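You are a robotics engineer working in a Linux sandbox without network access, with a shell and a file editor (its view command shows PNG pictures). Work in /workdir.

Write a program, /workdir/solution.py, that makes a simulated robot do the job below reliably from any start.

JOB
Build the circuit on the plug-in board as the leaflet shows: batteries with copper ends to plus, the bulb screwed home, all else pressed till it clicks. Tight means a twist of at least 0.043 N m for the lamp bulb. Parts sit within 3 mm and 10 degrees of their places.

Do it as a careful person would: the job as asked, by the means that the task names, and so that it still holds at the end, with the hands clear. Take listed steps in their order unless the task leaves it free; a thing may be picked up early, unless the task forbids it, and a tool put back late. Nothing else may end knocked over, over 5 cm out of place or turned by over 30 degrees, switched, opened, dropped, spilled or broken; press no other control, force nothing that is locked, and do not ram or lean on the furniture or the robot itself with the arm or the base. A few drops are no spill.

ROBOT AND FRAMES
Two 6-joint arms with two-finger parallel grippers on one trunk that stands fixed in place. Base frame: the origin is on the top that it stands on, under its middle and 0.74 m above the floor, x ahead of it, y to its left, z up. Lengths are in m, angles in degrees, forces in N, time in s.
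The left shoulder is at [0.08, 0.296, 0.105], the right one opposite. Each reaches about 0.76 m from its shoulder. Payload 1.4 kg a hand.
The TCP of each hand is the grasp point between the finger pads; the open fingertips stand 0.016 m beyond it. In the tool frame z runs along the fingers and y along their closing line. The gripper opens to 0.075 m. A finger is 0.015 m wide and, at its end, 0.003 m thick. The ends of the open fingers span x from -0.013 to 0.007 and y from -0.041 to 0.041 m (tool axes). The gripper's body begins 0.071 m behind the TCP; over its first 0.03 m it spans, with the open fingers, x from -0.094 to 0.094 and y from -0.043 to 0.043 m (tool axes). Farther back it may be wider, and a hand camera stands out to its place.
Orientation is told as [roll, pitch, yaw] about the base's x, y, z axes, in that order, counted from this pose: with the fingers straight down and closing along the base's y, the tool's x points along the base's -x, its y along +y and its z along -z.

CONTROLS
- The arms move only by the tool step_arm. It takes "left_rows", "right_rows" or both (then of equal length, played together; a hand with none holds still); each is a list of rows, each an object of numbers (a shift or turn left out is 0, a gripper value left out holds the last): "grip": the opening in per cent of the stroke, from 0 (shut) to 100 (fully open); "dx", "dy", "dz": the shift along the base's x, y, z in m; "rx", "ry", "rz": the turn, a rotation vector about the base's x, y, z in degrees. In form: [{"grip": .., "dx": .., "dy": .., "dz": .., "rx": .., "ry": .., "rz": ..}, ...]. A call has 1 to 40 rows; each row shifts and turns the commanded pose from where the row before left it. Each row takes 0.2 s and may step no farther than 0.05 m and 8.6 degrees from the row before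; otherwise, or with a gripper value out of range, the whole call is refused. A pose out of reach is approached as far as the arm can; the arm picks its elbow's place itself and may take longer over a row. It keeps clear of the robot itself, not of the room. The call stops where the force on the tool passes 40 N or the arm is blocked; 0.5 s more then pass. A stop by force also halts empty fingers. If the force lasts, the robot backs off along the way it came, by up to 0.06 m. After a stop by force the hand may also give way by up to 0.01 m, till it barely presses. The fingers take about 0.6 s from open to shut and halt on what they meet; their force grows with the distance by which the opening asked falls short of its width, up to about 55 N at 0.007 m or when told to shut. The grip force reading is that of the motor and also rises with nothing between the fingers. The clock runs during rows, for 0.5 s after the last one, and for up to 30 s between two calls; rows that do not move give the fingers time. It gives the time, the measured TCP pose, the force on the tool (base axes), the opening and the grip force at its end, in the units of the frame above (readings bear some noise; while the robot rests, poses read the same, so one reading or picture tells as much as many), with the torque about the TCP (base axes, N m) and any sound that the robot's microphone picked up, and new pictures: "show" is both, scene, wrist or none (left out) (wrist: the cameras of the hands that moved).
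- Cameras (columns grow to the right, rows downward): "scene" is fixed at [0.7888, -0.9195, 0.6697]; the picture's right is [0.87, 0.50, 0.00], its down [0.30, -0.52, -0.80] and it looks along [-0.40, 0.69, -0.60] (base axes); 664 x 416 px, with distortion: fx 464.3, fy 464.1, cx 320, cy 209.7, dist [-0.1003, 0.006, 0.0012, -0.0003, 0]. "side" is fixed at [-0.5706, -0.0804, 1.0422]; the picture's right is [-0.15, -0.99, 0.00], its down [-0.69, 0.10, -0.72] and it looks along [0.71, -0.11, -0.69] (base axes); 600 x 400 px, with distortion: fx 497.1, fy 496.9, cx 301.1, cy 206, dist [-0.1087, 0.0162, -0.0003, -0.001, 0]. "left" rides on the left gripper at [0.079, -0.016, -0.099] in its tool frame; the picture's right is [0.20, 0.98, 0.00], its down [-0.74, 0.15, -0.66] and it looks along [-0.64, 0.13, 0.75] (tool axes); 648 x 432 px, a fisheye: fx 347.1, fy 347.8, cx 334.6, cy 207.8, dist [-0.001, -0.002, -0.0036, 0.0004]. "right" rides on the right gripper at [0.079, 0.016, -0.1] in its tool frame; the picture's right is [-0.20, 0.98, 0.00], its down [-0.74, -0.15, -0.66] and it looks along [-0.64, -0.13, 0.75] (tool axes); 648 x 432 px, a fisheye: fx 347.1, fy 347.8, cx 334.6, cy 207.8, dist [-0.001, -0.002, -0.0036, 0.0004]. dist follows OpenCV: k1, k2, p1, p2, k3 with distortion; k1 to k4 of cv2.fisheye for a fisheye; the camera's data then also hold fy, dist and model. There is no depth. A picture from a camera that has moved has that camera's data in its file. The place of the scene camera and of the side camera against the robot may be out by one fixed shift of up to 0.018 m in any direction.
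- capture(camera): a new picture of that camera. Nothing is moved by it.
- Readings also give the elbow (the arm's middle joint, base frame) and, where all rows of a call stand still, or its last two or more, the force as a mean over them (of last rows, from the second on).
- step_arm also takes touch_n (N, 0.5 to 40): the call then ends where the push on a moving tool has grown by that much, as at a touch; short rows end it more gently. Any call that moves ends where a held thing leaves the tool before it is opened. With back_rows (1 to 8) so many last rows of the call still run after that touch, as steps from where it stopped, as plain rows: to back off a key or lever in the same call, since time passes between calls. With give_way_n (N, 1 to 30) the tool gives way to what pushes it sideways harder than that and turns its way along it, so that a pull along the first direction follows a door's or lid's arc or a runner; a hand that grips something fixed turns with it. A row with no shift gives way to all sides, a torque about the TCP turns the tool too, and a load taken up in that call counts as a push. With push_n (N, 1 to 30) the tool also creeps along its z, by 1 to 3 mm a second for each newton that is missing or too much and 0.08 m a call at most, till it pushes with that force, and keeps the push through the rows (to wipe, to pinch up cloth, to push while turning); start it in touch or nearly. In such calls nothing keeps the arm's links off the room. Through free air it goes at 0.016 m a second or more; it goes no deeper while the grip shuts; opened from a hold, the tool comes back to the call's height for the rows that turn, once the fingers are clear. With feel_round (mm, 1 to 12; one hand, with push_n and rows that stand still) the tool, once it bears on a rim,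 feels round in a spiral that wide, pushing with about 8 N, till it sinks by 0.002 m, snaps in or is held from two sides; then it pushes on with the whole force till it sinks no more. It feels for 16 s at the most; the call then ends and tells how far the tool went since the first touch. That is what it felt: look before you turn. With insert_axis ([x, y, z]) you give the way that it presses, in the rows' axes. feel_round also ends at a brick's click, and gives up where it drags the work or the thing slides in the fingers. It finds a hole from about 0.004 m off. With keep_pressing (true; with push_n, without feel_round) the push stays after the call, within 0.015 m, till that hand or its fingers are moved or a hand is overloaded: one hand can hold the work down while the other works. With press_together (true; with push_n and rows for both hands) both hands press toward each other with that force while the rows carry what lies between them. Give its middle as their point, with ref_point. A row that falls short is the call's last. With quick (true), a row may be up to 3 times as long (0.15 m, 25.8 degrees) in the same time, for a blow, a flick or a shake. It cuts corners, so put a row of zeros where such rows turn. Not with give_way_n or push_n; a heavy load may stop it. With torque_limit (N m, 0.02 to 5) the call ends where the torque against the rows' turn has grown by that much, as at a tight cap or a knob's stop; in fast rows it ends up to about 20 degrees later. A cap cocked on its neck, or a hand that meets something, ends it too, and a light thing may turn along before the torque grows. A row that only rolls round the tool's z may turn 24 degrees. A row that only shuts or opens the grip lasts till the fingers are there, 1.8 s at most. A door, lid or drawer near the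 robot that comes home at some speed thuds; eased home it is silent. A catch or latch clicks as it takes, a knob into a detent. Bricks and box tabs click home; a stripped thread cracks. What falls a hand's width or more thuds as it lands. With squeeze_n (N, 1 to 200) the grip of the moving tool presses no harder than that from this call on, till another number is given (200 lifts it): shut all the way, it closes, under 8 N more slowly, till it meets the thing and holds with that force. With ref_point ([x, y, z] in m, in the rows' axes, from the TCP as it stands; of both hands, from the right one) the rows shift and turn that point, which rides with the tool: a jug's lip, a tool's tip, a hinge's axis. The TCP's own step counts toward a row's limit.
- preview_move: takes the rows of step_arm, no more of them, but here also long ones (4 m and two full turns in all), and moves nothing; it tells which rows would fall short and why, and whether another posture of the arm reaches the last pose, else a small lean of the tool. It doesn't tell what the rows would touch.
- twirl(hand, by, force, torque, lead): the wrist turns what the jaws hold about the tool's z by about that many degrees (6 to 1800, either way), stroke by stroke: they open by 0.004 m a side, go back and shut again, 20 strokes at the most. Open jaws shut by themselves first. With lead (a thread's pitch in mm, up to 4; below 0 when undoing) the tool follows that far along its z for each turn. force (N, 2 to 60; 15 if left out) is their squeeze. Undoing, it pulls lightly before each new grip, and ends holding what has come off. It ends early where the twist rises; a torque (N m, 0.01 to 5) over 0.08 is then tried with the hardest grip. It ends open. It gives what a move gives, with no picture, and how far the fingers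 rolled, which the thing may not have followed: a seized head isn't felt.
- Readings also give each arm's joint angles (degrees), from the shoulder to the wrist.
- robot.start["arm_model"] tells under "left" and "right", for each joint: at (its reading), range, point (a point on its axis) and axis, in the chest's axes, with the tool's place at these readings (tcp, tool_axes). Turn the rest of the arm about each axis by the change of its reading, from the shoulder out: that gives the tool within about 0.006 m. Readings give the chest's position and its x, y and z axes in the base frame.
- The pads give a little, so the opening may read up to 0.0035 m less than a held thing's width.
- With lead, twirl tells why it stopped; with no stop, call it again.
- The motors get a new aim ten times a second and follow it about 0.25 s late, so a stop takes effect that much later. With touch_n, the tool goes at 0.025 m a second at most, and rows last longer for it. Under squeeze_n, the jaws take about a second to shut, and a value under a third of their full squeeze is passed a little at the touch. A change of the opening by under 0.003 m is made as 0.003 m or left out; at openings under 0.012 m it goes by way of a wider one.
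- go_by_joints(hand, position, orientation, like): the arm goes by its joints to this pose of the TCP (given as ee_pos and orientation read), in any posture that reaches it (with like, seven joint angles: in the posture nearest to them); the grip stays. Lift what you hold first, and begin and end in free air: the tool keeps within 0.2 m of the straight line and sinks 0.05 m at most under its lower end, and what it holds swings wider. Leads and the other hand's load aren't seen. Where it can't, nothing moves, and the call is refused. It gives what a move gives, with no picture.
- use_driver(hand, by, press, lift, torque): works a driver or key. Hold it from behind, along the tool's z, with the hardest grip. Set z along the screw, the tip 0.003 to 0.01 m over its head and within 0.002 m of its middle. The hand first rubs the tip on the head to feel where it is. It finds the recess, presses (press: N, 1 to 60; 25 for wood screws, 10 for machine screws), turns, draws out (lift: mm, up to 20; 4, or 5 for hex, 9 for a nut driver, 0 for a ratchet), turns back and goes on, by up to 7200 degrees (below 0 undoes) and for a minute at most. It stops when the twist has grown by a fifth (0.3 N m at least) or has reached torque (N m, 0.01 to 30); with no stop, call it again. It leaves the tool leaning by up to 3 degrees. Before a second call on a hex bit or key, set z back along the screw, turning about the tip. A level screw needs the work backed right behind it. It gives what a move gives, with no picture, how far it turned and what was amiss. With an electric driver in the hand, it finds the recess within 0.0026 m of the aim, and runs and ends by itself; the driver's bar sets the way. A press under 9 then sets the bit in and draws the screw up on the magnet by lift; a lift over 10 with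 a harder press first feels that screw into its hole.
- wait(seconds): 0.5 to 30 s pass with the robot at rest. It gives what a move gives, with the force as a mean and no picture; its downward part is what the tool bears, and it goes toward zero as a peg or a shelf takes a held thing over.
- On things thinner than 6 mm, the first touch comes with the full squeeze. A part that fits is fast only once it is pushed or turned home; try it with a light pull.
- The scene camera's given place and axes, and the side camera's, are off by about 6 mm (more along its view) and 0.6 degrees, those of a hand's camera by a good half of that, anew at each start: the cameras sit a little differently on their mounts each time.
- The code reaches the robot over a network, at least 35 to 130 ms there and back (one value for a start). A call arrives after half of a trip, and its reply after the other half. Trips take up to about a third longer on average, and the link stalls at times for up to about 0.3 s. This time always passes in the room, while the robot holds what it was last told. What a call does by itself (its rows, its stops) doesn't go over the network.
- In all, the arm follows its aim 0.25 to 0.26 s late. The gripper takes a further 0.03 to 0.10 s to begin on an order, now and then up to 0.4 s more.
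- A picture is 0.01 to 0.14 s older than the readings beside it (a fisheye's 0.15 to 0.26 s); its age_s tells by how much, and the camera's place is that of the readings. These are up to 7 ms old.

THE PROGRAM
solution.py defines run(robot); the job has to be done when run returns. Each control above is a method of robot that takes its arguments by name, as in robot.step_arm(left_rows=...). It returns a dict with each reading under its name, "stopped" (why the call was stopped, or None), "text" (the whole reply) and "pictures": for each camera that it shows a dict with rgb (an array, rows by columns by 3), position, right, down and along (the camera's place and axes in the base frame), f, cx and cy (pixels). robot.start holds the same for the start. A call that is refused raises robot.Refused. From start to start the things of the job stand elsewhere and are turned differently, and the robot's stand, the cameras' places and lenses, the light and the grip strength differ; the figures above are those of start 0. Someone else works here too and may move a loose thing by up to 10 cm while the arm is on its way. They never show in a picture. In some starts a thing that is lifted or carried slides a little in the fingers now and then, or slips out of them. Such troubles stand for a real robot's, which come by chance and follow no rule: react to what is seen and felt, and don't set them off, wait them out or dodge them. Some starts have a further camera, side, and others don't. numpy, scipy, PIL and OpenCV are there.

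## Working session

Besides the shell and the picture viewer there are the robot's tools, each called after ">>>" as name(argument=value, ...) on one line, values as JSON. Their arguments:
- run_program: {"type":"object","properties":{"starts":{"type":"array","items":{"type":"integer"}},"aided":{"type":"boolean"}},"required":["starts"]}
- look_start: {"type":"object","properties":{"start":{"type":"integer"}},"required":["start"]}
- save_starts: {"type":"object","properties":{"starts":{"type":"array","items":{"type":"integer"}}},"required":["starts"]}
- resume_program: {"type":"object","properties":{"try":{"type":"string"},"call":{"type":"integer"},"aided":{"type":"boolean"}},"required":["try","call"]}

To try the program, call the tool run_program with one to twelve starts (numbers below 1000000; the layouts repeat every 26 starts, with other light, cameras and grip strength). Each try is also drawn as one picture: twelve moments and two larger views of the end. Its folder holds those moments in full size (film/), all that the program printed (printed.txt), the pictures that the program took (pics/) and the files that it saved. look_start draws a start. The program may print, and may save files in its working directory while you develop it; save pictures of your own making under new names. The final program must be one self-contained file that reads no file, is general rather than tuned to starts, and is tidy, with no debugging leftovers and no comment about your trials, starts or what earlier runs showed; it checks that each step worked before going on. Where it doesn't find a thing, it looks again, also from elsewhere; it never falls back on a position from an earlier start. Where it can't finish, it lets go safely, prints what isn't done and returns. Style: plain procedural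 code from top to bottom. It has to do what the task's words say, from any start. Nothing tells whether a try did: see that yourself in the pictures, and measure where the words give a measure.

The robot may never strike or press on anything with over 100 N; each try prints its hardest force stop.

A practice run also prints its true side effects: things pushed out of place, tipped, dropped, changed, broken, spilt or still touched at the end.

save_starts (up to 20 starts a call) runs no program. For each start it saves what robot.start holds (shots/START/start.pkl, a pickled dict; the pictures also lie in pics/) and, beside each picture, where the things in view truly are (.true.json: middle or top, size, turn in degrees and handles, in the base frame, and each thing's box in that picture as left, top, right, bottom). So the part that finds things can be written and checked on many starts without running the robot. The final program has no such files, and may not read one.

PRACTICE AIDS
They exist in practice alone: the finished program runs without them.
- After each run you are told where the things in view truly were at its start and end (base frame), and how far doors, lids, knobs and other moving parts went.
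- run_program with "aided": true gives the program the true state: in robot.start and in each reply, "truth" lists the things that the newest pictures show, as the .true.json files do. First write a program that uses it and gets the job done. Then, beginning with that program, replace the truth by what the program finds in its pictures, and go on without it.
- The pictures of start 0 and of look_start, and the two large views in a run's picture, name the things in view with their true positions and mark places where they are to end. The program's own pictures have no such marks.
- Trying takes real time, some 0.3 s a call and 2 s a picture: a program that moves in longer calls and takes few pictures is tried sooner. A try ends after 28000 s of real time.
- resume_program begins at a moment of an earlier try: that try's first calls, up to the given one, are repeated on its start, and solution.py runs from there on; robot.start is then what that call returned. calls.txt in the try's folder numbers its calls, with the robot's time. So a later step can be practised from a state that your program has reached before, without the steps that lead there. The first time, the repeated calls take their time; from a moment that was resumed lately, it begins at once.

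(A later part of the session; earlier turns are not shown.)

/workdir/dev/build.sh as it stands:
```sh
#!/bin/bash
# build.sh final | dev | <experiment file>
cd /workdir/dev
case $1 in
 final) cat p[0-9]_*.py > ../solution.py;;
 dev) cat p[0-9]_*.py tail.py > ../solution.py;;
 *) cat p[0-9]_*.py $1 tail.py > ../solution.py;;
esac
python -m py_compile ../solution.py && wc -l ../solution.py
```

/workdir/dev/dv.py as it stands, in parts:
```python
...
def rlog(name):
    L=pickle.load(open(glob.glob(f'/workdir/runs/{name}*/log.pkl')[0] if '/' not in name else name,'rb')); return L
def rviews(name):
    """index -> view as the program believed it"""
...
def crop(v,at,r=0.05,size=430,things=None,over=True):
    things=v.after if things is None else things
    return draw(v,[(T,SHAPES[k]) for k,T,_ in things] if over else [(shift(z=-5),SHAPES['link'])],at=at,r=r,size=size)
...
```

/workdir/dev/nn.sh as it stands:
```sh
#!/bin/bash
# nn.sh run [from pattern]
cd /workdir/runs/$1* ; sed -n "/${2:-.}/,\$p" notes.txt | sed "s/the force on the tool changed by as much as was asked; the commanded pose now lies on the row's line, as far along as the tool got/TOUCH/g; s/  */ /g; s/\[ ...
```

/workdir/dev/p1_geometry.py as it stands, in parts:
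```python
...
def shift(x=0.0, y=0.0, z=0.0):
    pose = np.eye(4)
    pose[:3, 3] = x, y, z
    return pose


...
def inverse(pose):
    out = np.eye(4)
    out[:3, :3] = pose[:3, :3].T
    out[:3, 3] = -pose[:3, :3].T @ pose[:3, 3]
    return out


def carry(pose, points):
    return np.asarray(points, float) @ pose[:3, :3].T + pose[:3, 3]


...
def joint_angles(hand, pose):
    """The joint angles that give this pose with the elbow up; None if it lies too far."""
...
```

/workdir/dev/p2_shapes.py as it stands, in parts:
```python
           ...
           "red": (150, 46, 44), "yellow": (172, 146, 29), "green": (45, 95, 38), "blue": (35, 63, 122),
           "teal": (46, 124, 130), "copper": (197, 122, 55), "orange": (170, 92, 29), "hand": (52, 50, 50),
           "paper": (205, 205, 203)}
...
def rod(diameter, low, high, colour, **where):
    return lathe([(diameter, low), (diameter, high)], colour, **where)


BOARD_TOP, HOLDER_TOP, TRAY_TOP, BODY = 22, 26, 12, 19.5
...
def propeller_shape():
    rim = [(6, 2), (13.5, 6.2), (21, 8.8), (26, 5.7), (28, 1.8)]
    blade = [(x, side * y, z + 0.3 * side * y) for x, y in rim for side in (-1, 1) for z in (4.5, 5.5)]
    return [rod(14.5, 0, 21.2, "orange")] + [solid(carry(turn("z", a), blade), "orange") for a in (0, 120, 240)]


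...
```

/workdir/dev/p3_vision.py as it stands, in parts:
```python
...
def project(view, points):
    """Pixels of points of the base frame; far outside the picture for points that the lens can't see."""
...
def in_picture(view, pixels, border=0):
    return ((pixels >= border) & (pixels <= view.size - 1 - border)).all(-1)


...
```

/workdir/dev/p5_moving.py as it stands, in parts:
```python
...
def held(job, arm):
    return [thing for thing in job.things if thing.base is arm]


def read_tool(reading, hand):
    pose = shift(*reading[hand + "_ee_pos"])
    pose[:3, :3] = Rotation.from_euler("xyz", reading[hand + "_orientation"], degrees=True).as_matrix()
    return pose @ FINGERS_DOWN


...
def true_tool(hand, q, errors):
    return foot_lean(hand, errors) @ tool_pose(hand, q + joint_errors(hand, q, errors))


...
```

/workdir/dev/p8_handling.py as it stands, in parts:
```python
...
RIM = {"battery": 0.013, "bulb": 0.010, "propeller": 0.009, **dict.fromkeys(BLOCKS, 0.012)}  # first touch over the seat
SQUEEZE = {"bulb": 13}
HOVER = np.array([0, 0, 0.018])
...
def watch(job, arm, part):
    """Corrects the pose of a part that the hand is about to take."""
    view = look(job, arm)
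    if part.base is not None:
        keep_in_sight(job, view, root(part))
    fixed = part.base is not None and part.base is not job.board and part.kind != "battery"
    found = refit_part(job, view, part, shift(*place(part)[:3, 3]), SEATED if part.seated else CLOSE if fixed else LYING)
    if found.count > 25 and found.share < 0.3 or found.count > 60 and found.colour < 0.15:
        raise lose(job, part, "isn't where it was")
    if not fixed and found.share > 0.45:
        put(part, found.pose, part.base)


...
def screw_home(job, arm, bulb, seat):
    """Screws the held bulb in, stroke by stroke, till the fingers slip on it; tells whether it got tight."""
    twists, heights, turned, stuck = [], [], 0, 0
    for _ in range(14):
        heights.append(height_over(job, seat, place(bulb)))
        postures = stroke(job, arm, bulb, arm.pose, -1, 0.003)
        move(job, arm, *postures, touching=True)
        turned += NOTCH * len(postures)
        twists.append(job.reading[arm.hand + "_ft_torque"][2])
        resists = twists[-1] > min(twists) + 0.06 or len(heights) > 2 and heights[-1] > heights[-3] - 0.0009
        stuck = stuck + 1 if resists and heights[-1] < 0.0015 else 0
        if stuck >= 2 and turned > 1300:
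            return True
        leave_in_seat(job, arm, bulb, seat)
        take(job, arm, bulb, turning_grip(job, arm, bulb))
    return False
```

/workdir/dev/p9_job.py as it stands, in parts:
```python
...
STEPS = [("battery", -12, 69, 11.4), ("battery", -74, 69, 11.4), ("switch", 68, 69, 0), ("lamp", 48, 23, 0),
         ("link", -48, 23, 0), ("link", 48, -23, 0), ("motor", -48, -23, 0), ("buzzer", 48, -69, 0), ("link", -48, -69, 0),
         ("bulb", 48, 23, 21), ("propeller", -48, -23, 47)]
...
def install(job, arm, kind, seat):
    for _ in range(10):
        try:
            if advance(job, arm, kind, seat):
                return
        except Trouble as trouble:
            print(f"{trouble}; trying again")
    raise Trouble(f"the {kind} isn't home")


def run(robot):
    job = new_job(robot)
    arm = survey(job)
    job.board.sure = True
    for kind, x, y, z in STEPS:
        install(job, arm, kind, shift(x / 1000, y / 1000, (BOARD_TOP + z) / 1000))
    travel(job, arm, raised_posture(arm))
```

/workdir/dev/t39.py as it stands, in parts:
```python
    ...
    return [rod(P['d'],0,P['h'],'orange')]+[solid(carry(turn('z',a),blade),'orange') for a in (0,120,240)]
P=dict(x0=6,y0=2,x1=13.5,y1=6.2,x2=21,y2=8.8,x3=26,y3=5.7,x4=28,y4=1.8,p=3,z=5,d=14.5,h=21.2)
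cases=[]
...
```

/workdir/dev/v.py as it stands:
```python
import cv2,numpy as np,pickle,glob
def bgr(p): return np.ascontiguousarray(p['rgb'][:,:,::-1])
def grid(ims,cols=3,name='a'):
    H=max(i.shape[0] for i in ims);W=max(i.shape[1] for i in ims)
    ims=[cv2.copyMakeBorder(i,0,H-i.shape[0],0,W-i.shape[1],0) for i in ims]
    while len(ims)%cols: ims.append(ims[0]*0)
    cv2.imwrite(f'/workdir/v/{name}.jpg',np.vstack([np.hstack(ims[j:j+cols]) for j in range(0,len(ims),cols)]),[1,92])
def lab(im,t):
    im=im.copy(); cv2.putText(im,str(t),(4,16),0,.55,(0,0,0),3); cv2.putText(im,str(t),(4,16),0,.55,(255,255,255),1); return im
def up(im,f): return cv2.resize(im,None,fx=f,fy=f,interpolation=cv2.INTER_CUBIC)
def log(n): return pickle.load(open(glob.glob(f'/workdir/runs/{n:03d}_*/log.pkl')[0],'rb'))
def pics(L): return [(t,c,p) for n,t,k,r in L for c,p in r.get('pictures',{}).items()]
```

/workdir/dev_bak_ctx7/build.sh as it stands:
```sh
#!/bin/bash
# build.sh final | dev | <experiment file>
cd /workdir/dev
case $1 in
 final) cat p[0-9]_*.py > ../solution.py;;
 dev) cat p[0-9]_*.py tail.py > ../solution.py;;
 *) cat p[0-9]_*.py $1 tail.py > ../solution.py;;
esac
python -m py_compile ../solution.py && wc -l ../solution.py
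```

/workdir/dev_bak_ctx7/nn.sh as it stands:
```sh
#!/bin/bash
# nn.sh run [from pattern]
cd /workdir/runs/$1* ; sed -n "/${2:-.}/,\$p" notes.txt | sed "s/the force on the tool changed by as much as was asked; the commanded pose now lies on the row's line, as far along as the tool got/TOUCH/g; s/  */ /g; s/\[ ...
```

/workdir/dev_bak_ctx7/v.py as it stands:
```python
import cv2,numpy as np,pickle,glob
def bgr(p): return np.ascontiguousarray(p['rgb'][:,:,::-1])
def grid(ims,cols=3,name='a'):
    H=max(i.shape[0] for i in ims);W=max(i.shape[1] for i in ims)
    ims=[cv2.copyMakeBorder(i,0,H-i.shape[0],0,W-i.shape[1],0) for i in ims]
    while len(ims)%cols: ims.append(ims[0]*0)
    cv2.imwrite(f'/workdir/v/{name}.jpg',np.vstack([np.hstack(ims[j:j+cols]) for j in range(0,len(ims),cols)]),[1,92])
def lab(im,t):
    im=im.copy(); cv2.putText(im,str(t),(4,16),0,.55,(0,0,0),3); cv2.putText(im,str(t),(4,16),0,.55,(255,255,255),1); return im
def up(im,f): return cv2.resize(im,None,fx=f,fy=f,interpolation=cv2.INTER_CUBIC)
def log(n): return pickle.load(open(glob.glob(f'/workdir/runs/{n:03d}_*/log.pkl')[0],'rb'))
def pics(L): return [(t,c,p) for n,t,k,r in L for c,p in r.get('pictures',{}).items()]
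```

```bash
cd /workdir/dev; python - <<'EOF'
def sub(f,a,b,n=1):
    s=open(f).read(); assert s.count(a)>=1,(f,a); open(f,'w').write(s.replace(a,b,n))
sub('p2_shapes.py','"orange": (170, 92, 29)','"orange": (208, 114, 42)')
sub('p2_shapes.py','rim = [(6, 2), (13.5, 6.2), (21, 8.8), (26, 5.7), (28, 1.8)]','rim = [(4, 2.2), (14.3, 6.2), (20.8, 8.6), (26.4, 6.5), (28.2, 3.2)]')
sub('p2_shapes.py','rod(14.5, 0, 21.2, "orange")','rod(14.6, 0, 21.8, "orange")')
sub('p8_handling.py','if found.count > 25 and found.share < 0.3 or found.count > 60 and found.colour < 0.15:','if found.count > 25 and found.share < 0.35 and found.colour < 0.6 or found.count > 60 and found.colour < 0.15:')
sub('p8_handling.py','turned > 1300','turned > 1550')
sub('p8_handling.py','SQUEEZE = {"bulb": 13}','SQUEEZE = {"bulb": 15}')
sub('t39.py','P=dict(x0=6,y0=2,x1=13.5,y1=6.2,x2=21,y2=8.8,x3=26,y3=5.7,x4=28,y4=1.8,p=3,z=5,d=14.5,h=21.2)','P=dict(x0=4,y0=2.2,x1=14.3,y1=6.2,x2=20.8,y2=8.6,x3=26.4,y3=6.5,x4=28.2,y4=3.2,p=3,z=5,d=14.6,h=21.8)')
EOF
python t39.py; cat > /workdir/dev/ed.py <<'EOF'
def sub(f,a,b,n=1):
    f='/workdir/dev/'+f if not f.startswith('/') else f
    s=open(f).read(); assert s.count(a)>=1,(f,a); open(f,'w').write(s.replace(a,b,n))
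EOF
./build.sh dev
```

```text
022_start0 5 0.72 64 [-0.6 -1.2 -0.  -0.   0.  -0.9] str [0.54 0.63 0.68] off [-0.42  0.06  0.5 ] [191. 110.  38.] [125. 100.  78.]
022_start0 8 0.67 90 [-0.6 -0.8 -0.   0.  -0.   1. ] str [0.33 0.45 0.64] off [-0.09  0.3   1.11] [138.  75.  15.] [93. 71. 48.]
022_start0 11 0.76 84 [-0.2  0.1  0.  -0.   0.  -1.5] str [0.46 0.52 0.61] off [-0.65 -0.19  0.16] [168.  93.  38.] [126.  98.  67.]
022_start0 14 0.73 148 [-0.7 -0.4  0.1  0.  -0.  -0.1] str [0.32 0.43 0.59] off [-0.05  0.43  0.94] [156.  86.  29.] [93. 63. 31.]
023_start0 5 0.88 124 [0.6 0.3 0.  0.  0.  0.2] str [0.37 0.46 0.51] off [-0.13  0.1   0.35] [217. 120.  44.] [130.  95.  60.]
023_start0 7 0.84 137 [0.6 0.3 0.  0.  0.  0.2] str [0.43 0.51 0.57] off [-0.3   0.04  0.34] [208. 114.  39.] [128.  95.  60.]
023_start0 76 0.70 128 [ 0.3  0.2 -0.   0.   0.   0.3] str [0.28 0.34 0.42] off [-0.17  0.11  0.48] [213. 119.  55.] [122.  91.  59.]
start 0.756
0.707 {'x0': 2.6, 'y0': 2.2, 'x1': 13.9, 'y1': 6.2, 'x2': 20.8, 'y2': 8.6, 'x3': 26.4, 'y3': 6.9, 'x4': 28.2, 'y4': 2.8, 'p': 2.8, 'z': 5, 'd': 14.8, 'h': 22.0}
1566 ../solution.py
```

```bash
cd /workdir/dev; python - <<'EOF'
from ed import sub
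sub('p9_job.py','''    for kind, x, y, z in STEPS:
        install(job, arm, kind, shift(x / 1000, y / 1000, (BOARD_TOP + z) / 1000))
''','''    for kind, x, y, z in STEPS:
        try:
            install(job, arm, kind, shift(x / 1000, y / 1000, (BOARD_TOP + z) / 1000))
        except Trouble as trouble:
            print(trouble)
            if held(job, arm):
                raise
''')
sub('p9_job.py','''            print(f"{trouble}; trying again")
''','''            print(f"{trouble}; trying again")
            if "can be gripped" in str(trouble):
                break
''')
EOF
./build.sh dev
```

```text
1573 ../solution.py
```

>>> run_program(starts=[101,106,118,120])

```text
start 101: the program ran to its end; ended at 602 s after 404 calls; force stops 0; side effects: none; picture: runs/024_start101/film.png
truly, at the start (base frame, m): circuit board middle [0.385, -0.174, 0.02], turned -44.0 degrees; battery middle [0.623, -0.385, 0.023], turned -42.0 degrees; battery middle [0.653, -0.352, 0.023], turned -42.0 degrees; switch block middle [0.493, -0.509, 0.035], turned -47.0 degrees; link block middle [0.234, -0.072, 0.03], turned -47.0 degrees; lamp block middle [0.439, -0.45, 0.036], turned -47.0 degrees; motor block middle [0.219, 0.01, 0.048], turned -47.0 degrees; link block middle [0.498, -0.396, 0.03], turned -47.0 degrees; link block middle [0.552, -0.454, 0.03], turned -47.0 degrees; buzzer block middle [0.3, -0.011, 0.035], turned -47.0 degrees; lamp bulb middle [0.117, 0.108, 0.03], turned -56.0 degrees; toy propeller middle [0.164, 0.134, 0.023], turned -56.0 degrees; bulb holder middle [0.147, 0.128, 0.011], turned -56.0 degrees; small block holder middle [0.243, -0.015, 0.013], turned -47.0 degrees; large block holder middle [0.496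, -0.452, 0.013], turned -47.0 degrees; leaflet middle [0.638, -0.123, 0.133], turned -44.0 degrees
truly, at the end (base frame, m): circuit board middle [0.385, -0.174, 0.02], turned -44.0 degrees; battery middle [0.424, -0.116, 0.034], turned -44.0 degrees; battery middle [0.379, -0.073, 0.033], turned -45.0 degrees; switch block middle [0.482, -0.172, 0.031], turned -44.0 degrees; link block middle [0.366, -0.124, 0.026], turned 136.0 degrees; lamp block middle [0.435, -0.191, 0.032], turned -45.0 degrees; motor block middle [0.334, -0.157, 0.044], turned 136.0 degrees; link block middle [0.403, -0.224, 0.026], turned -44.0 degrees; link block middle [0.302, -0.19, 0.026], turned -44.0 degrees; buzzer block middle [0.371, -0.257, 0.031], turned 136.0 degrees; lamp bulb middle [0.435, -0.191, 0.06], turned -163.0 degrees; toy propeller middle [0.339, -0.158, 0.08], turned -15.0 degrees
calls 405 pics 95 real 896 cpu 41

start 106: the program ran to its end; ended at 651 s after 402 calls; force stops 0; side effects: none; picture: runs/024_start106/film.png
truly, at the start (base frame, m): circuit board middle [0.414, -0.184, 0.02], turned -50.0 degrees; battery middle [0.741, -0.447, 0.023], turned -33.0 degrees; battery middle [0.764, -0.41, 0.023], turned -33.0 degrees; switch block middle [0.541, -0.427, 0.035], turned -54.0 degrees; link block middle [0.136, -0.156, 0.03], turned -35.0 degrees; lamp block middle [0.493, -0.363, 0.036], turned -54.0 degrees; motor block middle [0.104, -0.079, 0.048], turned -35.0 degrees; link block middle [0.558, -0.315, 0.03], turned -54.0 degrees; link block middle [0.605, -0.38, 0.03], turned -54.0 degrees; buzzer block middle [0.187, -0.082, 0.035], turned -35.0 degrees; lamp bulb middle [0.146, 0.082, 0.03], turned -28.0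 degrees; toy propeller middle [0.175, 0.128, 0.023], turned -28.0 degrees; bulb holder middle [0.163, 0.114, 0.011], turned -28.0 degrees; leaflet middle [0.604, -0.029, 0.133], turned -40.0 degrees; small block holder middle [0.133, -0.099, 0.013], turned -35.0 degrees
truly, at the end (base frame, m): circuit board middle [0.414, -0.183, 0.02], turned -50.0 degrees; battery middle [0.419, -0.082, 0.033], turned -51.0 degrees; battery middle [0.459, -0.129, 0.033], turned -50.0 degrees; switch block middle [0.511, -0.191, 0.031], turned -50.0 degrees; link block middle [0.401, -0.132, 0.026], turned 130.0 degrees; lamp block middle [0.462, -0.205, 0.032], turned -50.0 degrees; motor block middle [0.366, -0.161, 0.044], turned -50.0 degrees; link block middle [0.427, -0.235, 0.026], turned -50.0 degrees; link block middle [0.33, -0.19, 0.026], turned -50.0 degrees; buzzer block middle [0.392, -0.264, 0.031], turned 130.0 degrees; lamp bulb middle [0.462, -0.205, 0.06], turned -179.0 degrees; toy propeller middle [0.367, -0.165, 0.08], turned -70.0 degrees
a place is out of reach; trying again
the battery has slid in the fingers; trying again
the bulb slipped out; trying again
no bulb can be gripped; trying again
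the bulb isn't home
calls 403 pics 97 real 912 cpu 54

start 118: the program ran to its end; ended at 535 s after 346 calls; force stops 0; side effects: none; picture: runs/024_start118/film.png
truly, at the start (base frame, m): circuit board middle [0.273, -0.326, 0.02], turned -98.0 degrees; battery middle [0.19, -0.725, 0.023], turned -122.0 degrees; battery middle [0.227, -0.749, 0.023], turned -122.0 degrees; switch block middle [0.239, -0.603, 0.035], turned -83.0 degrees; link block middle [0.174, -0.122, 0.03], turned -97.0 degrees; lamp block middle [0.23, -0.524, 0.036], turned -83.0 degrees; motor block middle [0.227, -0.058, 0.048], turned -97.0 degrees; link block middle [0.309, -0.514, 0.03], turned -83.0 degrees; link block middle [0.319, -0.594, 0.03], turned -83.0 degrees; buzzer block middle [0.263, -0.133, 0.035], turned -97.0 degrees; lamp bulb middle [0.097, 0.077, 0.03], turned -81.0 degrees; toy propeller middle [0.151, 0.081, 0.023], turned -81.0 degrees; leaflet middle [0.504, -0.21, 0.133], turned -92.0 degrees; small block holder middle [0.223, -0.093, 0.013], turned -97.0 degrees; large block holder middle [0.274, -0.559, 0.013], turned -83.0 degrees; bulb holder middle [0.132, 0.083, 0.011], turned -81.0 degrees
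truly, at the end (base frame, m): circuit board middle [0.273, -0.326, 0.02], turned -98.0 degrees; battery middle [0.343, -0.323, 0.033], turned -98.0 degrees; battery middle [0.351, -0.261, 0.033], turned -97.0 degrees; switch block middle [0.332, -0.403, 0.031], turned -97.0 degrees; link block middle [0.302, -0.282, 0.026], turned -97.0 degrees; lamp block middle [0.289, -0.377, 0.032], turned -98.0 degrees; motor block middle [0.256, -0.275, 0.044], turned -98.0 degrees; link block middle [0.211, -0.269, 0.026], turned 82.0 degrees; link block middle [0.243, -0.37, 0.026], turned -98.0 degrees; buzzer block middle [0.198, -0.364, 0.031], turned 82.0 degrees; toy propeller middle [0.253, -0.278, 0.08], turned -148.0 degrees
the motor has slid in the fingers; trying again
the bulb slipped out; trying again
no bulb can be gripped; trying again
the bulb isn't home
calls 347 pics 83 real 780 cpu 32

start 120: the program ran to its end; ended at 516 s after 358 calls; force stops 0; side effects: none; picture: runs/024_start120/film.png
truly, at the start (base frame, m): circuit board middle [0.34, 0.288, 0.02], turned -147.0 degrees; battery middle [0.099, -0.032, 0.023], turned -153.0 degrees; battery middle [0.119, -0.071, 0.023], turned -153.0 degrees; switch block middle [0.111, 0.131, 0.035], turned -145.0 degrees; link block middle [0.496, 0.441, 0.03], turned -148.0 degrees; lamp block middle [0.176, 0.177, 0.036], turned -145.0 degrees; motor block middle [0.579, 0.44, 0.048], turned -148.0 degrees; link block middle [0.222, 0.111, 0.03], turned -145.0 degrees; link block middle [0.157, 0.065, 0.03], turned -145.0 degrees; buzzer block middle [0.543, 0.365, 0.035], turned -148.0 degrees; lamp bulb middle [0.62, 0.608, 0.03], turned -140.0 degrees; toy propeller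 middle [0.651, 0.563, 0.023], turned -140.0 degrees; small block holder middle [0.549, 0.421, 0.013], turned -148.0 degrees; battery holder middle [0.108, -0.051, 0.011], turned -153.0 degrees; leaflet middle [0.488, 0.01, 0.133], turned -135.0 degrees; large block holder middle [0.166, 0.121, 0.013], turned -145.0 degrees
truly, at the end (base frame, m): circuit board middle [0.34, 0.287, 0.02], turned -147.0 degrees; battery middle [0.44, 0.27, 0.033], turned -147.0 degrees; battery middle [0.388, 0.236, 0.034], turned -147.0 degrees; switch block middle [0.321, 0.192, 0.031], turned 33.0 degrees; link block middle [0.343, 0.371, 0.026], turned -147.0 degrees; lamp block middle [0.312, 0.242, 0.032], turned -147.0 degrees; motor block middle [0.368, 0.333, 0.044], turned -147.0 degrees; link block middle [0.287, 0.281, 0.026], turned -146.0 degrees; link block middle [0.393, 0.294, 0.026], turned 33.0 degrees; buzzer block middle [0.262, 0.319, 0.031], turned -147.0 degrees; lamp bulb middle [0.312, 0.242, 0.06], turned 177.0 degrees; toy propeller middle [0.364, 0.331, 0.08], turned -157.0 degrees
the bulb slipped out; trying again
no bulb can be gripped; trying again
the bulb isn't home
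calls 359 pics 88 real 775 cpu 36
```

```bash
cd /workdir/dev; for s in 106 118 120; do echo == $s; ./nn.sh 024_start$s "checkpoint step9" 140 | grep -v "follow \|refit_part" | sed '/checkpoint step10/,$d' | tail -22; done
```

```text
== 106
310 t449 move insert z 80.62 sl 0.44 n 2 F [1.3 0. 0.8] T [-0.03 0.01 0.02]
310 t449 insert bulb slant 0.44 [0.69 -0.15 3.6 0.16 0.02 0.21] F [1.3 0. 0.8]
311 t450 move screw_home z 80.62 sl 0.44 n 1 F [1.2 0.5 0.4] T [-0.01 0.03 0. ]
320 t466 take bulb gap 18.8 miss [-1.77 -0. -0.61 -0. -0.02 -0. ]
321 t474 move screw_home z 81.78 sl 0.25 n 34 F [0.2 -0.3 0. ] T [-0.05 0.08 0.02]
330 t491 take bulb gap 18.2 miss [0.43 -0. 2.43 0. 0.12 0. ]
331 t498 move screw_home z 78.15 sl 1.05 n 35 F [2.8 1.1 2. ] T [-0.04 0.03 0.08]
341 t516 take bulb gap 19.0 miss [-0.5 -0. -0.92 -0. -0.21 -0. ]
342 t524 move screw_home z 80.43 sl 0.4 n 35 F [5.8 0.1 2.7] T [-0.11 0.11 0.09]
351 t540 take bulb gap 18.2 miss [0.43 0. -1.24 -0. -0.04 -0. ]
352 t548 move screw_home z 79.55 sl 0.58 n 35 F [-3.1 -0.8 1. ] T [0.02 0. 0.03]
361 t565 take bulb gap 18.8 miss [-0.96 0. -1.2 0. -0.01 0. ]
362 t572 move screw_home z 78.72 sl 0.29 n 35 F [0.9 -0.1 1.3] T [0.01 0.08 0.08]
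371 t589 take bulb gap 19.0 miss [-0.71 -0. 0.44 0. 0.06 0. ]
372 t597 move screw_home z 76.26 sl 0.71 n 35 F [2.6 0.4 1.6] T [-0.01 -0.03 0.08]
381 t614 take bulb gap 19.0 miss [-1.68 -0. -2.05 0. 0.01 -0. ]
382 t614 ! play<move<w<screw_home {'stopped': 'stopped in row 22 (right hand): the held thing left the tool; the commanded pose is now the m
382 t619 move Trouble: the bulb slipped out
382 t619 screw_home Trouble: the bulb slipped out
382 t619 advance Trouble: the bulb slipped out
382 t619 advance Trouble: no bulb can be gripped
382 t619 install Trouble: the bulb isn't home
== 118
257 t345 checkpoint step9
259 t347 learn bulb holder [128.63 91.75 -0.38] -80.57 share 0.78 224 col 0.92 [0. 0.21 0.69 -1.02 -3.53 2.95]
259 t347 plan_grip bulb slant 0.73 skew 0.0 cost 3.07 w 20.0 way [0.05 -0.38 30. ]
266 t362 take bulb gap 18.7 miss [1.25 0. 2.21 0. 0.21 0. ]
274 t374 move insert z 78.5 sl 0.13 n 2 F [-0.2 1.6 2.4] T [-0.07 0.11 0.01]
274 t374 insert bulb slant 0.13 [-0.24 1.49 3.3 0.34 0.13 -0.01] F [-0.2 1.6 2.4]
275 t379 move screw_home z 77.5 sl 0.21 n 19 F [-1.2 -0.7 3.5] T [-0.03 0.07 0.02]
284 t396 take bulb gap 18.3 miss [0.33 -0. 1.98 0. 0.03 -0. ]
285 t404 move screw_home z 78.62 sl 0.79 n 35 F [0.9 0.5 1.2] T [0.01 0.12 0.01]
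294 t421 take bulb gap 18.7 miss [-0.18 -0. 1.02 -0. 0.26 0. ]
295 t429 move screw_home z 78.49 sl 0.81 n 35 F [3.5 -0.9 3.4] T [-0.03 0.13 0. ]
304 t446 take bulb gap 18.7 miss [0.29 0. 0.29 0. 0.37 0. ]
305 t454 move screw_home z 77.82 sl 1.0 n 35 F [-1.2 -0.8 0.9] T [0.05 0.07 0.04]
314 t471 take bulb gap 18.3 miss [0.32 -0. 0.25 0. 0.35 -0. ]
315 t479 move screw_home z 76.55 sl 1.07 n 35 F [0.7 -0.8 0.8] T [-0.05 0.07 0.08]
324 t496 take bulb gap 19.1 miss [-0.94 0. 0.08 -0. 0.07 -0. ]
325 t496 ! play<move<w<screw_home {'stopped': 'stopped in row 29 (right hand): the held thing left the tool; the commanded pose is now the m
325 t503 move Trouble: the bulb slipped out
325 t503 screw_home Trouble: the bulb slipped out
325 t503 advance Trouble: the bulb slipped out
325 t503 advance Trouble: no bulb can be gripped
325 t503 install Trouble: the bulb isn't home
== 120
233 t304 plan_grip bulb slant 45.11 skew 0.0 cost 67.72 w 20.0 way [-27.25 -12.82 30. ]
240 t313 take bulb gap 18.7 miss [-1.23 0. 0.51 0. -0.33 0. ]
248 t325 move insert z 83.72 sl 45.67 n 2 F [-3.7 0. 5.6] T [0.06 0.11 0. ]
249 t325 detect board wrist [341. 283.61 0.09] -147.47 share 0.61 1704 col 0.86
255 t334 move insert z 82.63 sl 45.58 n 2 F [-3.7 0. 5.4] T [0. 0.1 0.04]
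255 t334 insert bulb slant 45.58 [-0.18 -0.29 6.4 0.43 0.35 -0.1 ] F [-3.7 0. 5.4]
256 t337 move screw_home z 79.96 sl 46.21 n 13 F [-0.1 0.7 1. ] T [-0.03 -0.08 0. ]
265 t353 take bulb gap 18.3 miss [0.24 0. 1.53 0. -0.05 0. ]
266 t360 move screw_home z 79.55 sl 0.14 n 35 F [0.4 0.1 1.6] T [-0.01 0. 0.03]
275 t376 take bulb gap 18.7 miss [0.6 -0. -0.02 -0. 0.17 -0. ]
276 t384 move screw_home z 79.55 sl 0.22 n 35 F [0.4 -1. 4. ] T [0. 0.11 0. ]
285 t400 take bulb gap 18.7 miss [-0.22 0. 0.62 -0. 0.33 0. ]
286 t408 move screw_home z 77.83 sl 0.73 n 35 F [0.2 0.1 1.6] T [-0.06 -0.07 0.02]
295 t424 take bulb gap 18.3 miss [0.46 0. 0.09 0. 0.14 0. ]
296 t432 move screw_home z 77.76 sl 0.19 n 35 F [0.7 -1.1 3. ] T [-0.08 -0.06 0.03]
305 t448 take bulb gap 18.7 miss [1.31 0. 1.83 -0. -0.01 0. ]
306 t448 ! play<move<w<screw_home {'stopped': 'stopped in row 33 (left hand): the held thing left the tool; the commanded pose is now the me
306 t455 move Trouble: the bulb slipped out
306 t455 screw_home Trouble: the bulb slipped out
306 t455 advance Trouble: the bulb slipped out
306 t455 advance Trouble: no bulb can be gripped
306 t455 install Trouble: the bulb isn't home
```

```bash
cd /workdir/dev; cat > t38.py <<'EOF'
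from dv import *
ims=[]
for s,i0 in (('106',382),('118',325),('120',306)):
    L=rlog('024_start'+s); h='left' if s=='120' else 'right'
    for i in range(i0-2,i0+1):
        n,st,kw,r,sn=L[i]
        if n=='step_arm': print(s,i+1,len(kw[h+'_rows']),np.array(r[h+'_ee_pos'])*1e3,r[h+'_finger_gap'],r[h+'_gripper_force'],r[h+'_force'],r[h+'_ft_torque'],r.get('heard'))
    V=rviews('024_start'+s); ks=[k for k in V if k<i0]; v=V[ks[-1]]; T=[T for k,T,b in v.after if k=='bulb'][0]
    B=[T for k,T,b in v.after if k=='board'][0]; loc=carry(inverse(B),T[:3,3])
    for k in sorted(V)[::-1]:
        w=V[k]; B=[T for kk,T,b in w.after if kk=='board'][0]; p=carry(B,loc+(0,0,.02))
        if k>i0 and in_picture(w,project(w,p),20): ims.append(crop(w,p,r=.04,size=330,over=False)); break
grid(ims,3)
EOF
python t38.py; ls ../runs/024_start118 ../runs/024_start118/film | head -30
```

```text
106 381 2 [ 461.6 -205.5   77.5] 0.019 14.0 [1.3, 1.1, 1.4] [-0.01, 0.07, -0.05] None
106 382 36 [ 479.2 -209.4   75.1] 0.0 0.1 [0.1, -0.4, 1.5] [-0.03, -0.02, -0.01] None
106 383 1 [ 476.5 -209.7   77. ] 0.031 0.1 [-2.4, -0.5, -0.6] [0.0, 0.01, 0.0] None
../runs/024_start118:
cal.pkl
calls.txt
cp_step0.pkl
cp_step1.pkl
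cp_step10.pkl
cp_step2.pkl
cp_step3.pkl
cp_step4.pkl
cp_step5.pkl
cp_step6.pkl
cp_step7.pkl
cp_step8.pkl
cp_step9.pkl
film
film.png
log.pkl
notes.txt
pics
printed.txt
solution.py
start.pkl

../runs/024_start118/film:
00_0s.png
01_22s.png
02_53s.png
03_79s.png
04_102s.png
05_129s.pngTraceback (most recent call last):
  File "/workdir/dev/t38.py", line 11, in <module>
    w=V[k]; B=[T for kk,T,b in w.after if kk=='board'][0]; p=carry(B,loc+(0,0,.02))
              ~~~~~~~~~~~~~~~~~~~~~~~~~~~~~~~~~~~~~~~~^^^
IndexError: list index out of range
```

```bash
cd /workdir/dev; cat > t38.py <<'EOF'
from dv import *
ims=[]
for s,i0 in (('118',325),('120',306)):
    L=rlog('024_start'+s); h='left' if s=='120' else 'right'
    for i in range(i0-2,i0+1):
        n,st,kw,r,sn=L[i]
        if n=='step_arm': print(s,i+1,len(kw[h+'_rows']),np.array(r[h+'_ee_pos'])*1e3,r[h+'_finger_gap'],r[h+'_gripper_force'],r[h+'_force'],r[h+'_ft_torque'],r.get('heard'))
    V=rviews('024_start'+s)
    for k in sorted(V)[::-1]:
        if k<i0: break
        w=V[k]; B=[T for kk,T,b in w.after if kk=='board'][0]; p=carry(B,(.048,.023,.06))
        if in_picture(w,project(w,p),5): ims.append(crop(w,p,r=.05,size=330,over=False)); break
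grid(ims,3)
EOF
python t38.py
```

```text
118 324 2 [ 291.5 -377.2   79.7] 0.0191 14.5 [-0.7, 0.3, 0.3] [-0.01, -0.04, 0.05] None
118 325 36 [ 279.3 -393.    71.5] 0.0 40.9 [-0.7, -0.2, 0.6] [-0.04, 0.04, 0.0] None
118 326 1 [ 280.1 -391.5   71.5] 0.0308 0.1 [-1.1, -0.3, 0.3] [-0.06, 0.01, 0.02] None
120 305 2 [311.9 238.9  73.4] 0.0187 16.1 [0.0, -0.6, 0.1] [0.04, -0.05, 0.02] None
120 306 36 [306.5 223.8  72. ] 0.0 20.0 [0.1, 0.3, 0.4] [-0.07, 0.03, -0.02] None
120 307 1 [307.6 225.8  71.6] 0.0308 0.0 [-1.0, -0.1, -0.5] [-0.07, 0.02, 0.01] None
```

View /workdir/v/a.jpg

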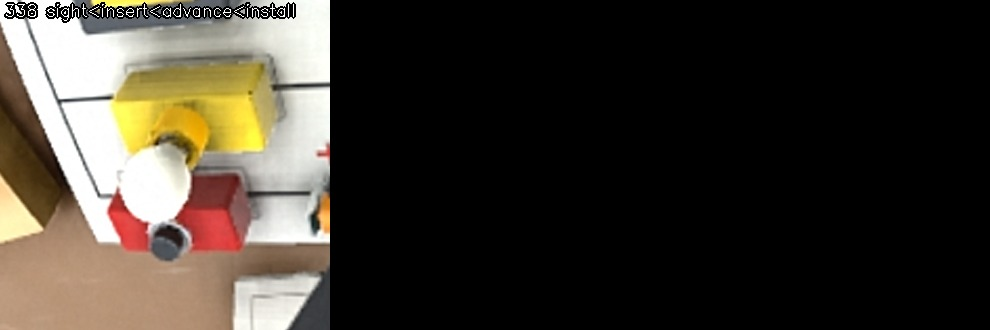

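```bash
cd /workdir/dev; cat > t40.py <<'EOF'
from dv import *
for run in ('023_start0','024_start101','024_start106','024_start118','024_start120'):
    L=rlog(run); h='left' if '120' in run else 'right'; out=[]
    for i,(n,st,kw,r,sn) in enumerate(L):
        if st.startswith('play<move<w<screw_home'):
            T=[true_tool(h,joint_angles(h,read_tool(x,h)),sn['errors'][h]) for x in (L[i-1][3],r)]
            B=[t for k,t,b in sn['things'] if k=='board'][0]; P=[t for k,t,b in sn['things'] if k=='bulb'][0]
            d=T[1][:3,:3].T@(T[1][:3,3]-T[0][:3,3])*1e3
            out.append('h%.1f(%.1f,%.1f)'%(((inverse(B)@P)[2,3]-.043)*1e3,d[0],d[1]))
    print(run,*out)
EOF
python t40.py; for s in 101 106 118 120; do echo == $s; ./nn.sh 024_start$s . 150 | grep "Trouble\| insert \|press_home \(b\|s\|l\|m\|p\)\|plan_grip" | grep -v "move \|advance\|bulb" | awk '{ if ($3=="plan_grip") next; print}' | cut -d' ' -f1,3- | cut -c1-110 | sed 's/F \[.*//' | tr '\n' ';' | cut -c1-2200; echo; ./nn.sh 024_start$s | grep -c "move insert"; done
```

```text
023_start0 h4.4(-2.4,-1.2) h4.3(1.1,-0.1) h3.0(1.3,-0.4) h2.1(0.4,0.2) h1.0(-1.8,1.6) h-0.4(2.1,0.3)
024_start101 h1.3(-1.4,0.4) h4.2(0.1,-0.4) h3.8(0.1,-0.9) h2.6(-0.7,-0.2) h2.0(0.7,-1.0) h0.1(-2.2,0.9) h-0.3(1.4,-1.7) h-0.6(-0.5,-0.5)
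024_start106 h3.6(0.0,0.0) h4.8(-3.0,1.4) h4.3(1.7,-1.0) h2.9(-1.1,0.6) h1.9(2.4,-1.3) h0.8(-0.7,0.5) h-0.0(-0.4,0.2) h-0.8(-18.9,1.7)
024_start118 h3.3(1.7,0.2) h4.3(2.8,-1.7) h3.2(1.0,-0.7) h1.9(2.7,-1.3) h0.6(2.0,-0.9) h-0.7(-16.8,-0.6)
024_start120 h6.4(4.5,3.0) h5.4(2.8,-0.8) h4.1(2.6,-1.1) h3.1(1.9,-0.6) h2.0(2.6,-0.7) h0.5(-16.9,-0.8)
== 101
47 insert battery slant 30.48 [0.66 -0.27 4.72 0.33 0.17 -0.11] ;60 press_home battery True [0.18 -0.1 -1.86] turn [0.07 0.07 0. ] ;77 insert battery slant 30.28 [0.69 0.31 5.48 0.01 0.02 -0.13] ;89 press_home battery True [-0.72 0.03 -1.63] turn [-0.14 0.28 0.11] ;108 insert switch slant 15.29 [0.63 -0.57 6.92 0.24 -0.16 0.2 ] ;113 press_home switch False [0.73 -0.29 -0.08] turn [0.55 -0.25 0.35] ;123 press_home switch True [0.05 0.33 0.14] turn [-0.07 0.07 -0.01] ;140 insert lamp slant 0.71 [0.41 -0.59 2.07 0.2 0.19 0.07] ;143 press_home lamp True [0.75 -0.34 0.41] turn [-0.13 -0.29 -0.11] ;169 insert link slant 0.3 [0.23 -0.61 3.99 -0.02 -0.03 0.3 ] ;172 press_home link True [0.05 -0.64 -0.02] turn [0.13 0.15 0.2 ] ;203 insert link slant 4.82 [-0.46 0.02 2.26 -0.08 -0.33 0. ] ;206 press_home link True [0.25 -0.39 0.65] turn [-0.29 0.28 -0.03] ;230 insert motor slant 0.48 [0.9 -0.09 3.75 0.12 -0.2 0.03] ;233 press_home motor True [1.27 -0.61 0.15] turn [-0. 0. -0.] ;258 insert buzzer slant 0.11 [0.63 -0.51 3.23 -0.05 -0.2 0.07] ;260 press_home buzzer True [0.27 -0.01 0.23] turn [0.07 0.07 0.2 ] ;277 insert link slant 20.11 [-0.7 0.44 4.21 0.04 -0.01 0.25] ;290 press_home link True [0.39 -0.37 -0.92] turn [-0.22 0.21 0.11] ;399 insert propeller slant 0.28 [-0.42 0.34 1.27 0.04 0.04 0.07] ;401 press_home propeller True [-0.79 0.29 -1.84] turn [0.08 0.05 0.1 ] ;

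16
== 106
39 take Trouble: a place is out of reach;55 insert battery slant 55.26 [-0.15 0.42 5.88 0.15 0.21 0.14] ;67 press_home battery True [-1.35 1.28 -0.57] turn [0.22 0.34 0.41] ;82 insert Trouble: the battery has slid in the fingers;89 insert battery slant 53.05 [-0.25 0.61 8.08 0.33 -0.36 0.1 ] ;101 press_home battery True [-1.68 1. -0.02] turn [-0.01 0. 0.3 ] ;120 insert switch slant 19.86 [0.39 0.17 5.74 0.18 0.04 0.29] ;134 press_home switch True [-0.82 0.45 -1.14] turn [0.23 0.2 -0.09] ;165 insert lamp slant 5.67 [0.47 -0. 3.68 -0.06 -0.25 0.01] ;168 press_home lamp True [0.25 -0.38 0.68] turn [0.13 -0.01 0.21] ;187 insert link slant 0.54 [-0.15 -0.03 4.46 0.41 0.05 0.4 ] ;190 press_home link True [0.08 -0.17 -0.2 ] turn [0.26 -0.16 0.2 ] ;208 insert link slant 20.41 [0.63 -0.1 3.76 0.38 -0.29 -0.07] ;220 press_home link True [0.49 -0.79 -0.25] turn [0.07 0.07 0.1 ] ;237 insert motor slant 0.29 [0.77 0.09 3.79 -0.01 -0.02 0.06] ;240 press_home motor True [0.02 -0.36 -0.62] turn [0.07 0.07 0.1 ] ;257 insert buzzer slant 0.32 [0.41 0.14 3.22 0.2 -0.16 0.03] ;260 press_home buzzer True [0.07 0.41 -0.18] turn [0.14 -0.01 0.1 ] ;277 insert link slant 35.26 [0.22 0.02 3.5 -0.1 0.04 0.07] ;290 press_home link True [0.53 -0.55 -0.06] turn [0.26 -0.16 0.1 ] ;397 insert propeller slant 0.45 [0.49 -0.3 -0.35 -0.05 0.37 -0.03] ;399 press_home propeller True [-0.13 -0.46 -2.39] turn [0.26 0.32 0.12] ;

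13
== 118
37 insert battery slant 4.79 [1.16 -0.73 4.32 -0.17 0.21 -0.16] ;39 press_home battery True [1.17 -1.28 -2.03] turn [0.45 0.65 -0.03] ;57 insert battery slant 0.67 [-0.28 0.92 5.98 0.28 0.27 -0.03] ;59 press_home battery True [-0.66 -0.19 -0.97] turn [0.22 0.35 0.48] ;85 insert switch slant 0.26 [-0.34 0.09 3.43 -0.2 0.03 0.38] ;88 press_home switch True [-0.86 0.09 0.48] turn [0.4 0.16 0.1 ] ;105 insert lamp slant 0.21 [0.71 -0.06 3.71 0.04 0.02 0.07] ;107 press_home lamp True [0.6 -0.22 1. ] turn [0.5 0.05 -0.1 ] ;133 insert link slant 0.38 [0.27 0.46 2.92 -0.07 0.13 -0.02] ;135 press_home link True [-0.36 0.23 -0.09] turn [0.42 0.15 0.1 ] ;160 insert link slant 0.24 [-0.6 -0.41 4.35 -0.01 0.09 -0.02] ;163 press_home link True [-1.22 -0.34 0.49] turn [-0.12 -0.29 0.11] ;175 insert Trouble: the motor has slid in the fingers;203 insert motor slant 6.73 [1.99 0.52 5.52 -0.16 0.19 -0.05] ;208 press_home motor True [-0.47 -0.79 -2.44] turn [0.95 0.51 -0.04] ;225 insert buzzer slant 0.54 [0.82 0.41 3.31 0.36 -0.12 -0. ] ;228 press_home buzzer True [0.13 -0.25 -0.35] turn [0.19 -0.02 0. ] ;252 insert link slant 0.22 [-0.22 0.11 3.46 -0.16 -0.23 0.02] ;255 press_home link True [0.07 -0.25 0.1 ] turn [0.21 0.07 -0. ] ;341 insert propeller slant 0.18 [0.51 0.36 1.51 0.28 0.17 0.18] ;343 press_home propeller True [0.65 0.1 -2.04] turn [0.27 0.31 -0.1 ] ;

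18
== 120
44 insert battery slant 0.56 [-1.22 0.75 5.27 -0.1 0.41 -0.16] ;46 press_home battery True [-1.05 0.19 -1.38] turn [0.38 0.34 0.01] ;63 insert battery slant 0.39 [-0.59 0.41 5.49 0.22 -0.08 -0.09] ;65 press_home battery True [-0.78 0.05 -0.22] turn [-0.02 0.22 0.1 ] ;84 insert switch slant 0.42 [0.72 -0.01 3.19 0.21 0.12 -0.11] ;87 press_home switch True [0.91 -0.12 1.09] turn [-0.05 0.08 -0.1 ] ;104 insert lamp slant 0.46 [-0.2 -0.19 4.1 0.3 -0.29 -0.09] ;107 press_home lamp True [0.13 -0.55 0.31] turn [-0.29 0.28 -0.2 ] ;126 insert link slant 0.34 [0.35 -0.05 2.79 0.09 0.12 -0.2 ] ;129 press_home link True [0.46 0.84 0.48] turn [0. -0. -0.2] ;146 insert link slant 0.53 [0.52 0.68 3.38 0.18 -0.24 0.15] ;149 press_home link True [0.44 1. 0.77] turn [0.19 -0.11 0.1 ] ;173 insert motor slant 24.71 [-0.55 0.3 3.19 0.03 -0.1 -0.12] ;186 press_home motor True [-0.15 -0.76 -2.54] turn [-0.15 0.25 -0.1 ] ;203 insert buzzer slant 14.7 [-0.32 0.61 3.16 0.04 -0.09 -0.03] ;206 press_home buzzer True [-0.36 0.56 -0.13] turn [-0.41 0.1 0.12] ;223 insert link slant 9.82 [-0.69 -0.5 3.39 -0.06 -0.03 -0.12] ;226 press_home link True [-1.21 -1.17 -2.41] turn [-0.39 -0.12 0.13] ;343 insert propeller slant 44.77 [1.09 -0.84 0.18 -0.07 -0.03 0.09] ;355 press_home propeller True [0.59 0.05 -1.68] turn [-0.01 0.1 -0. ] ;

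16
```

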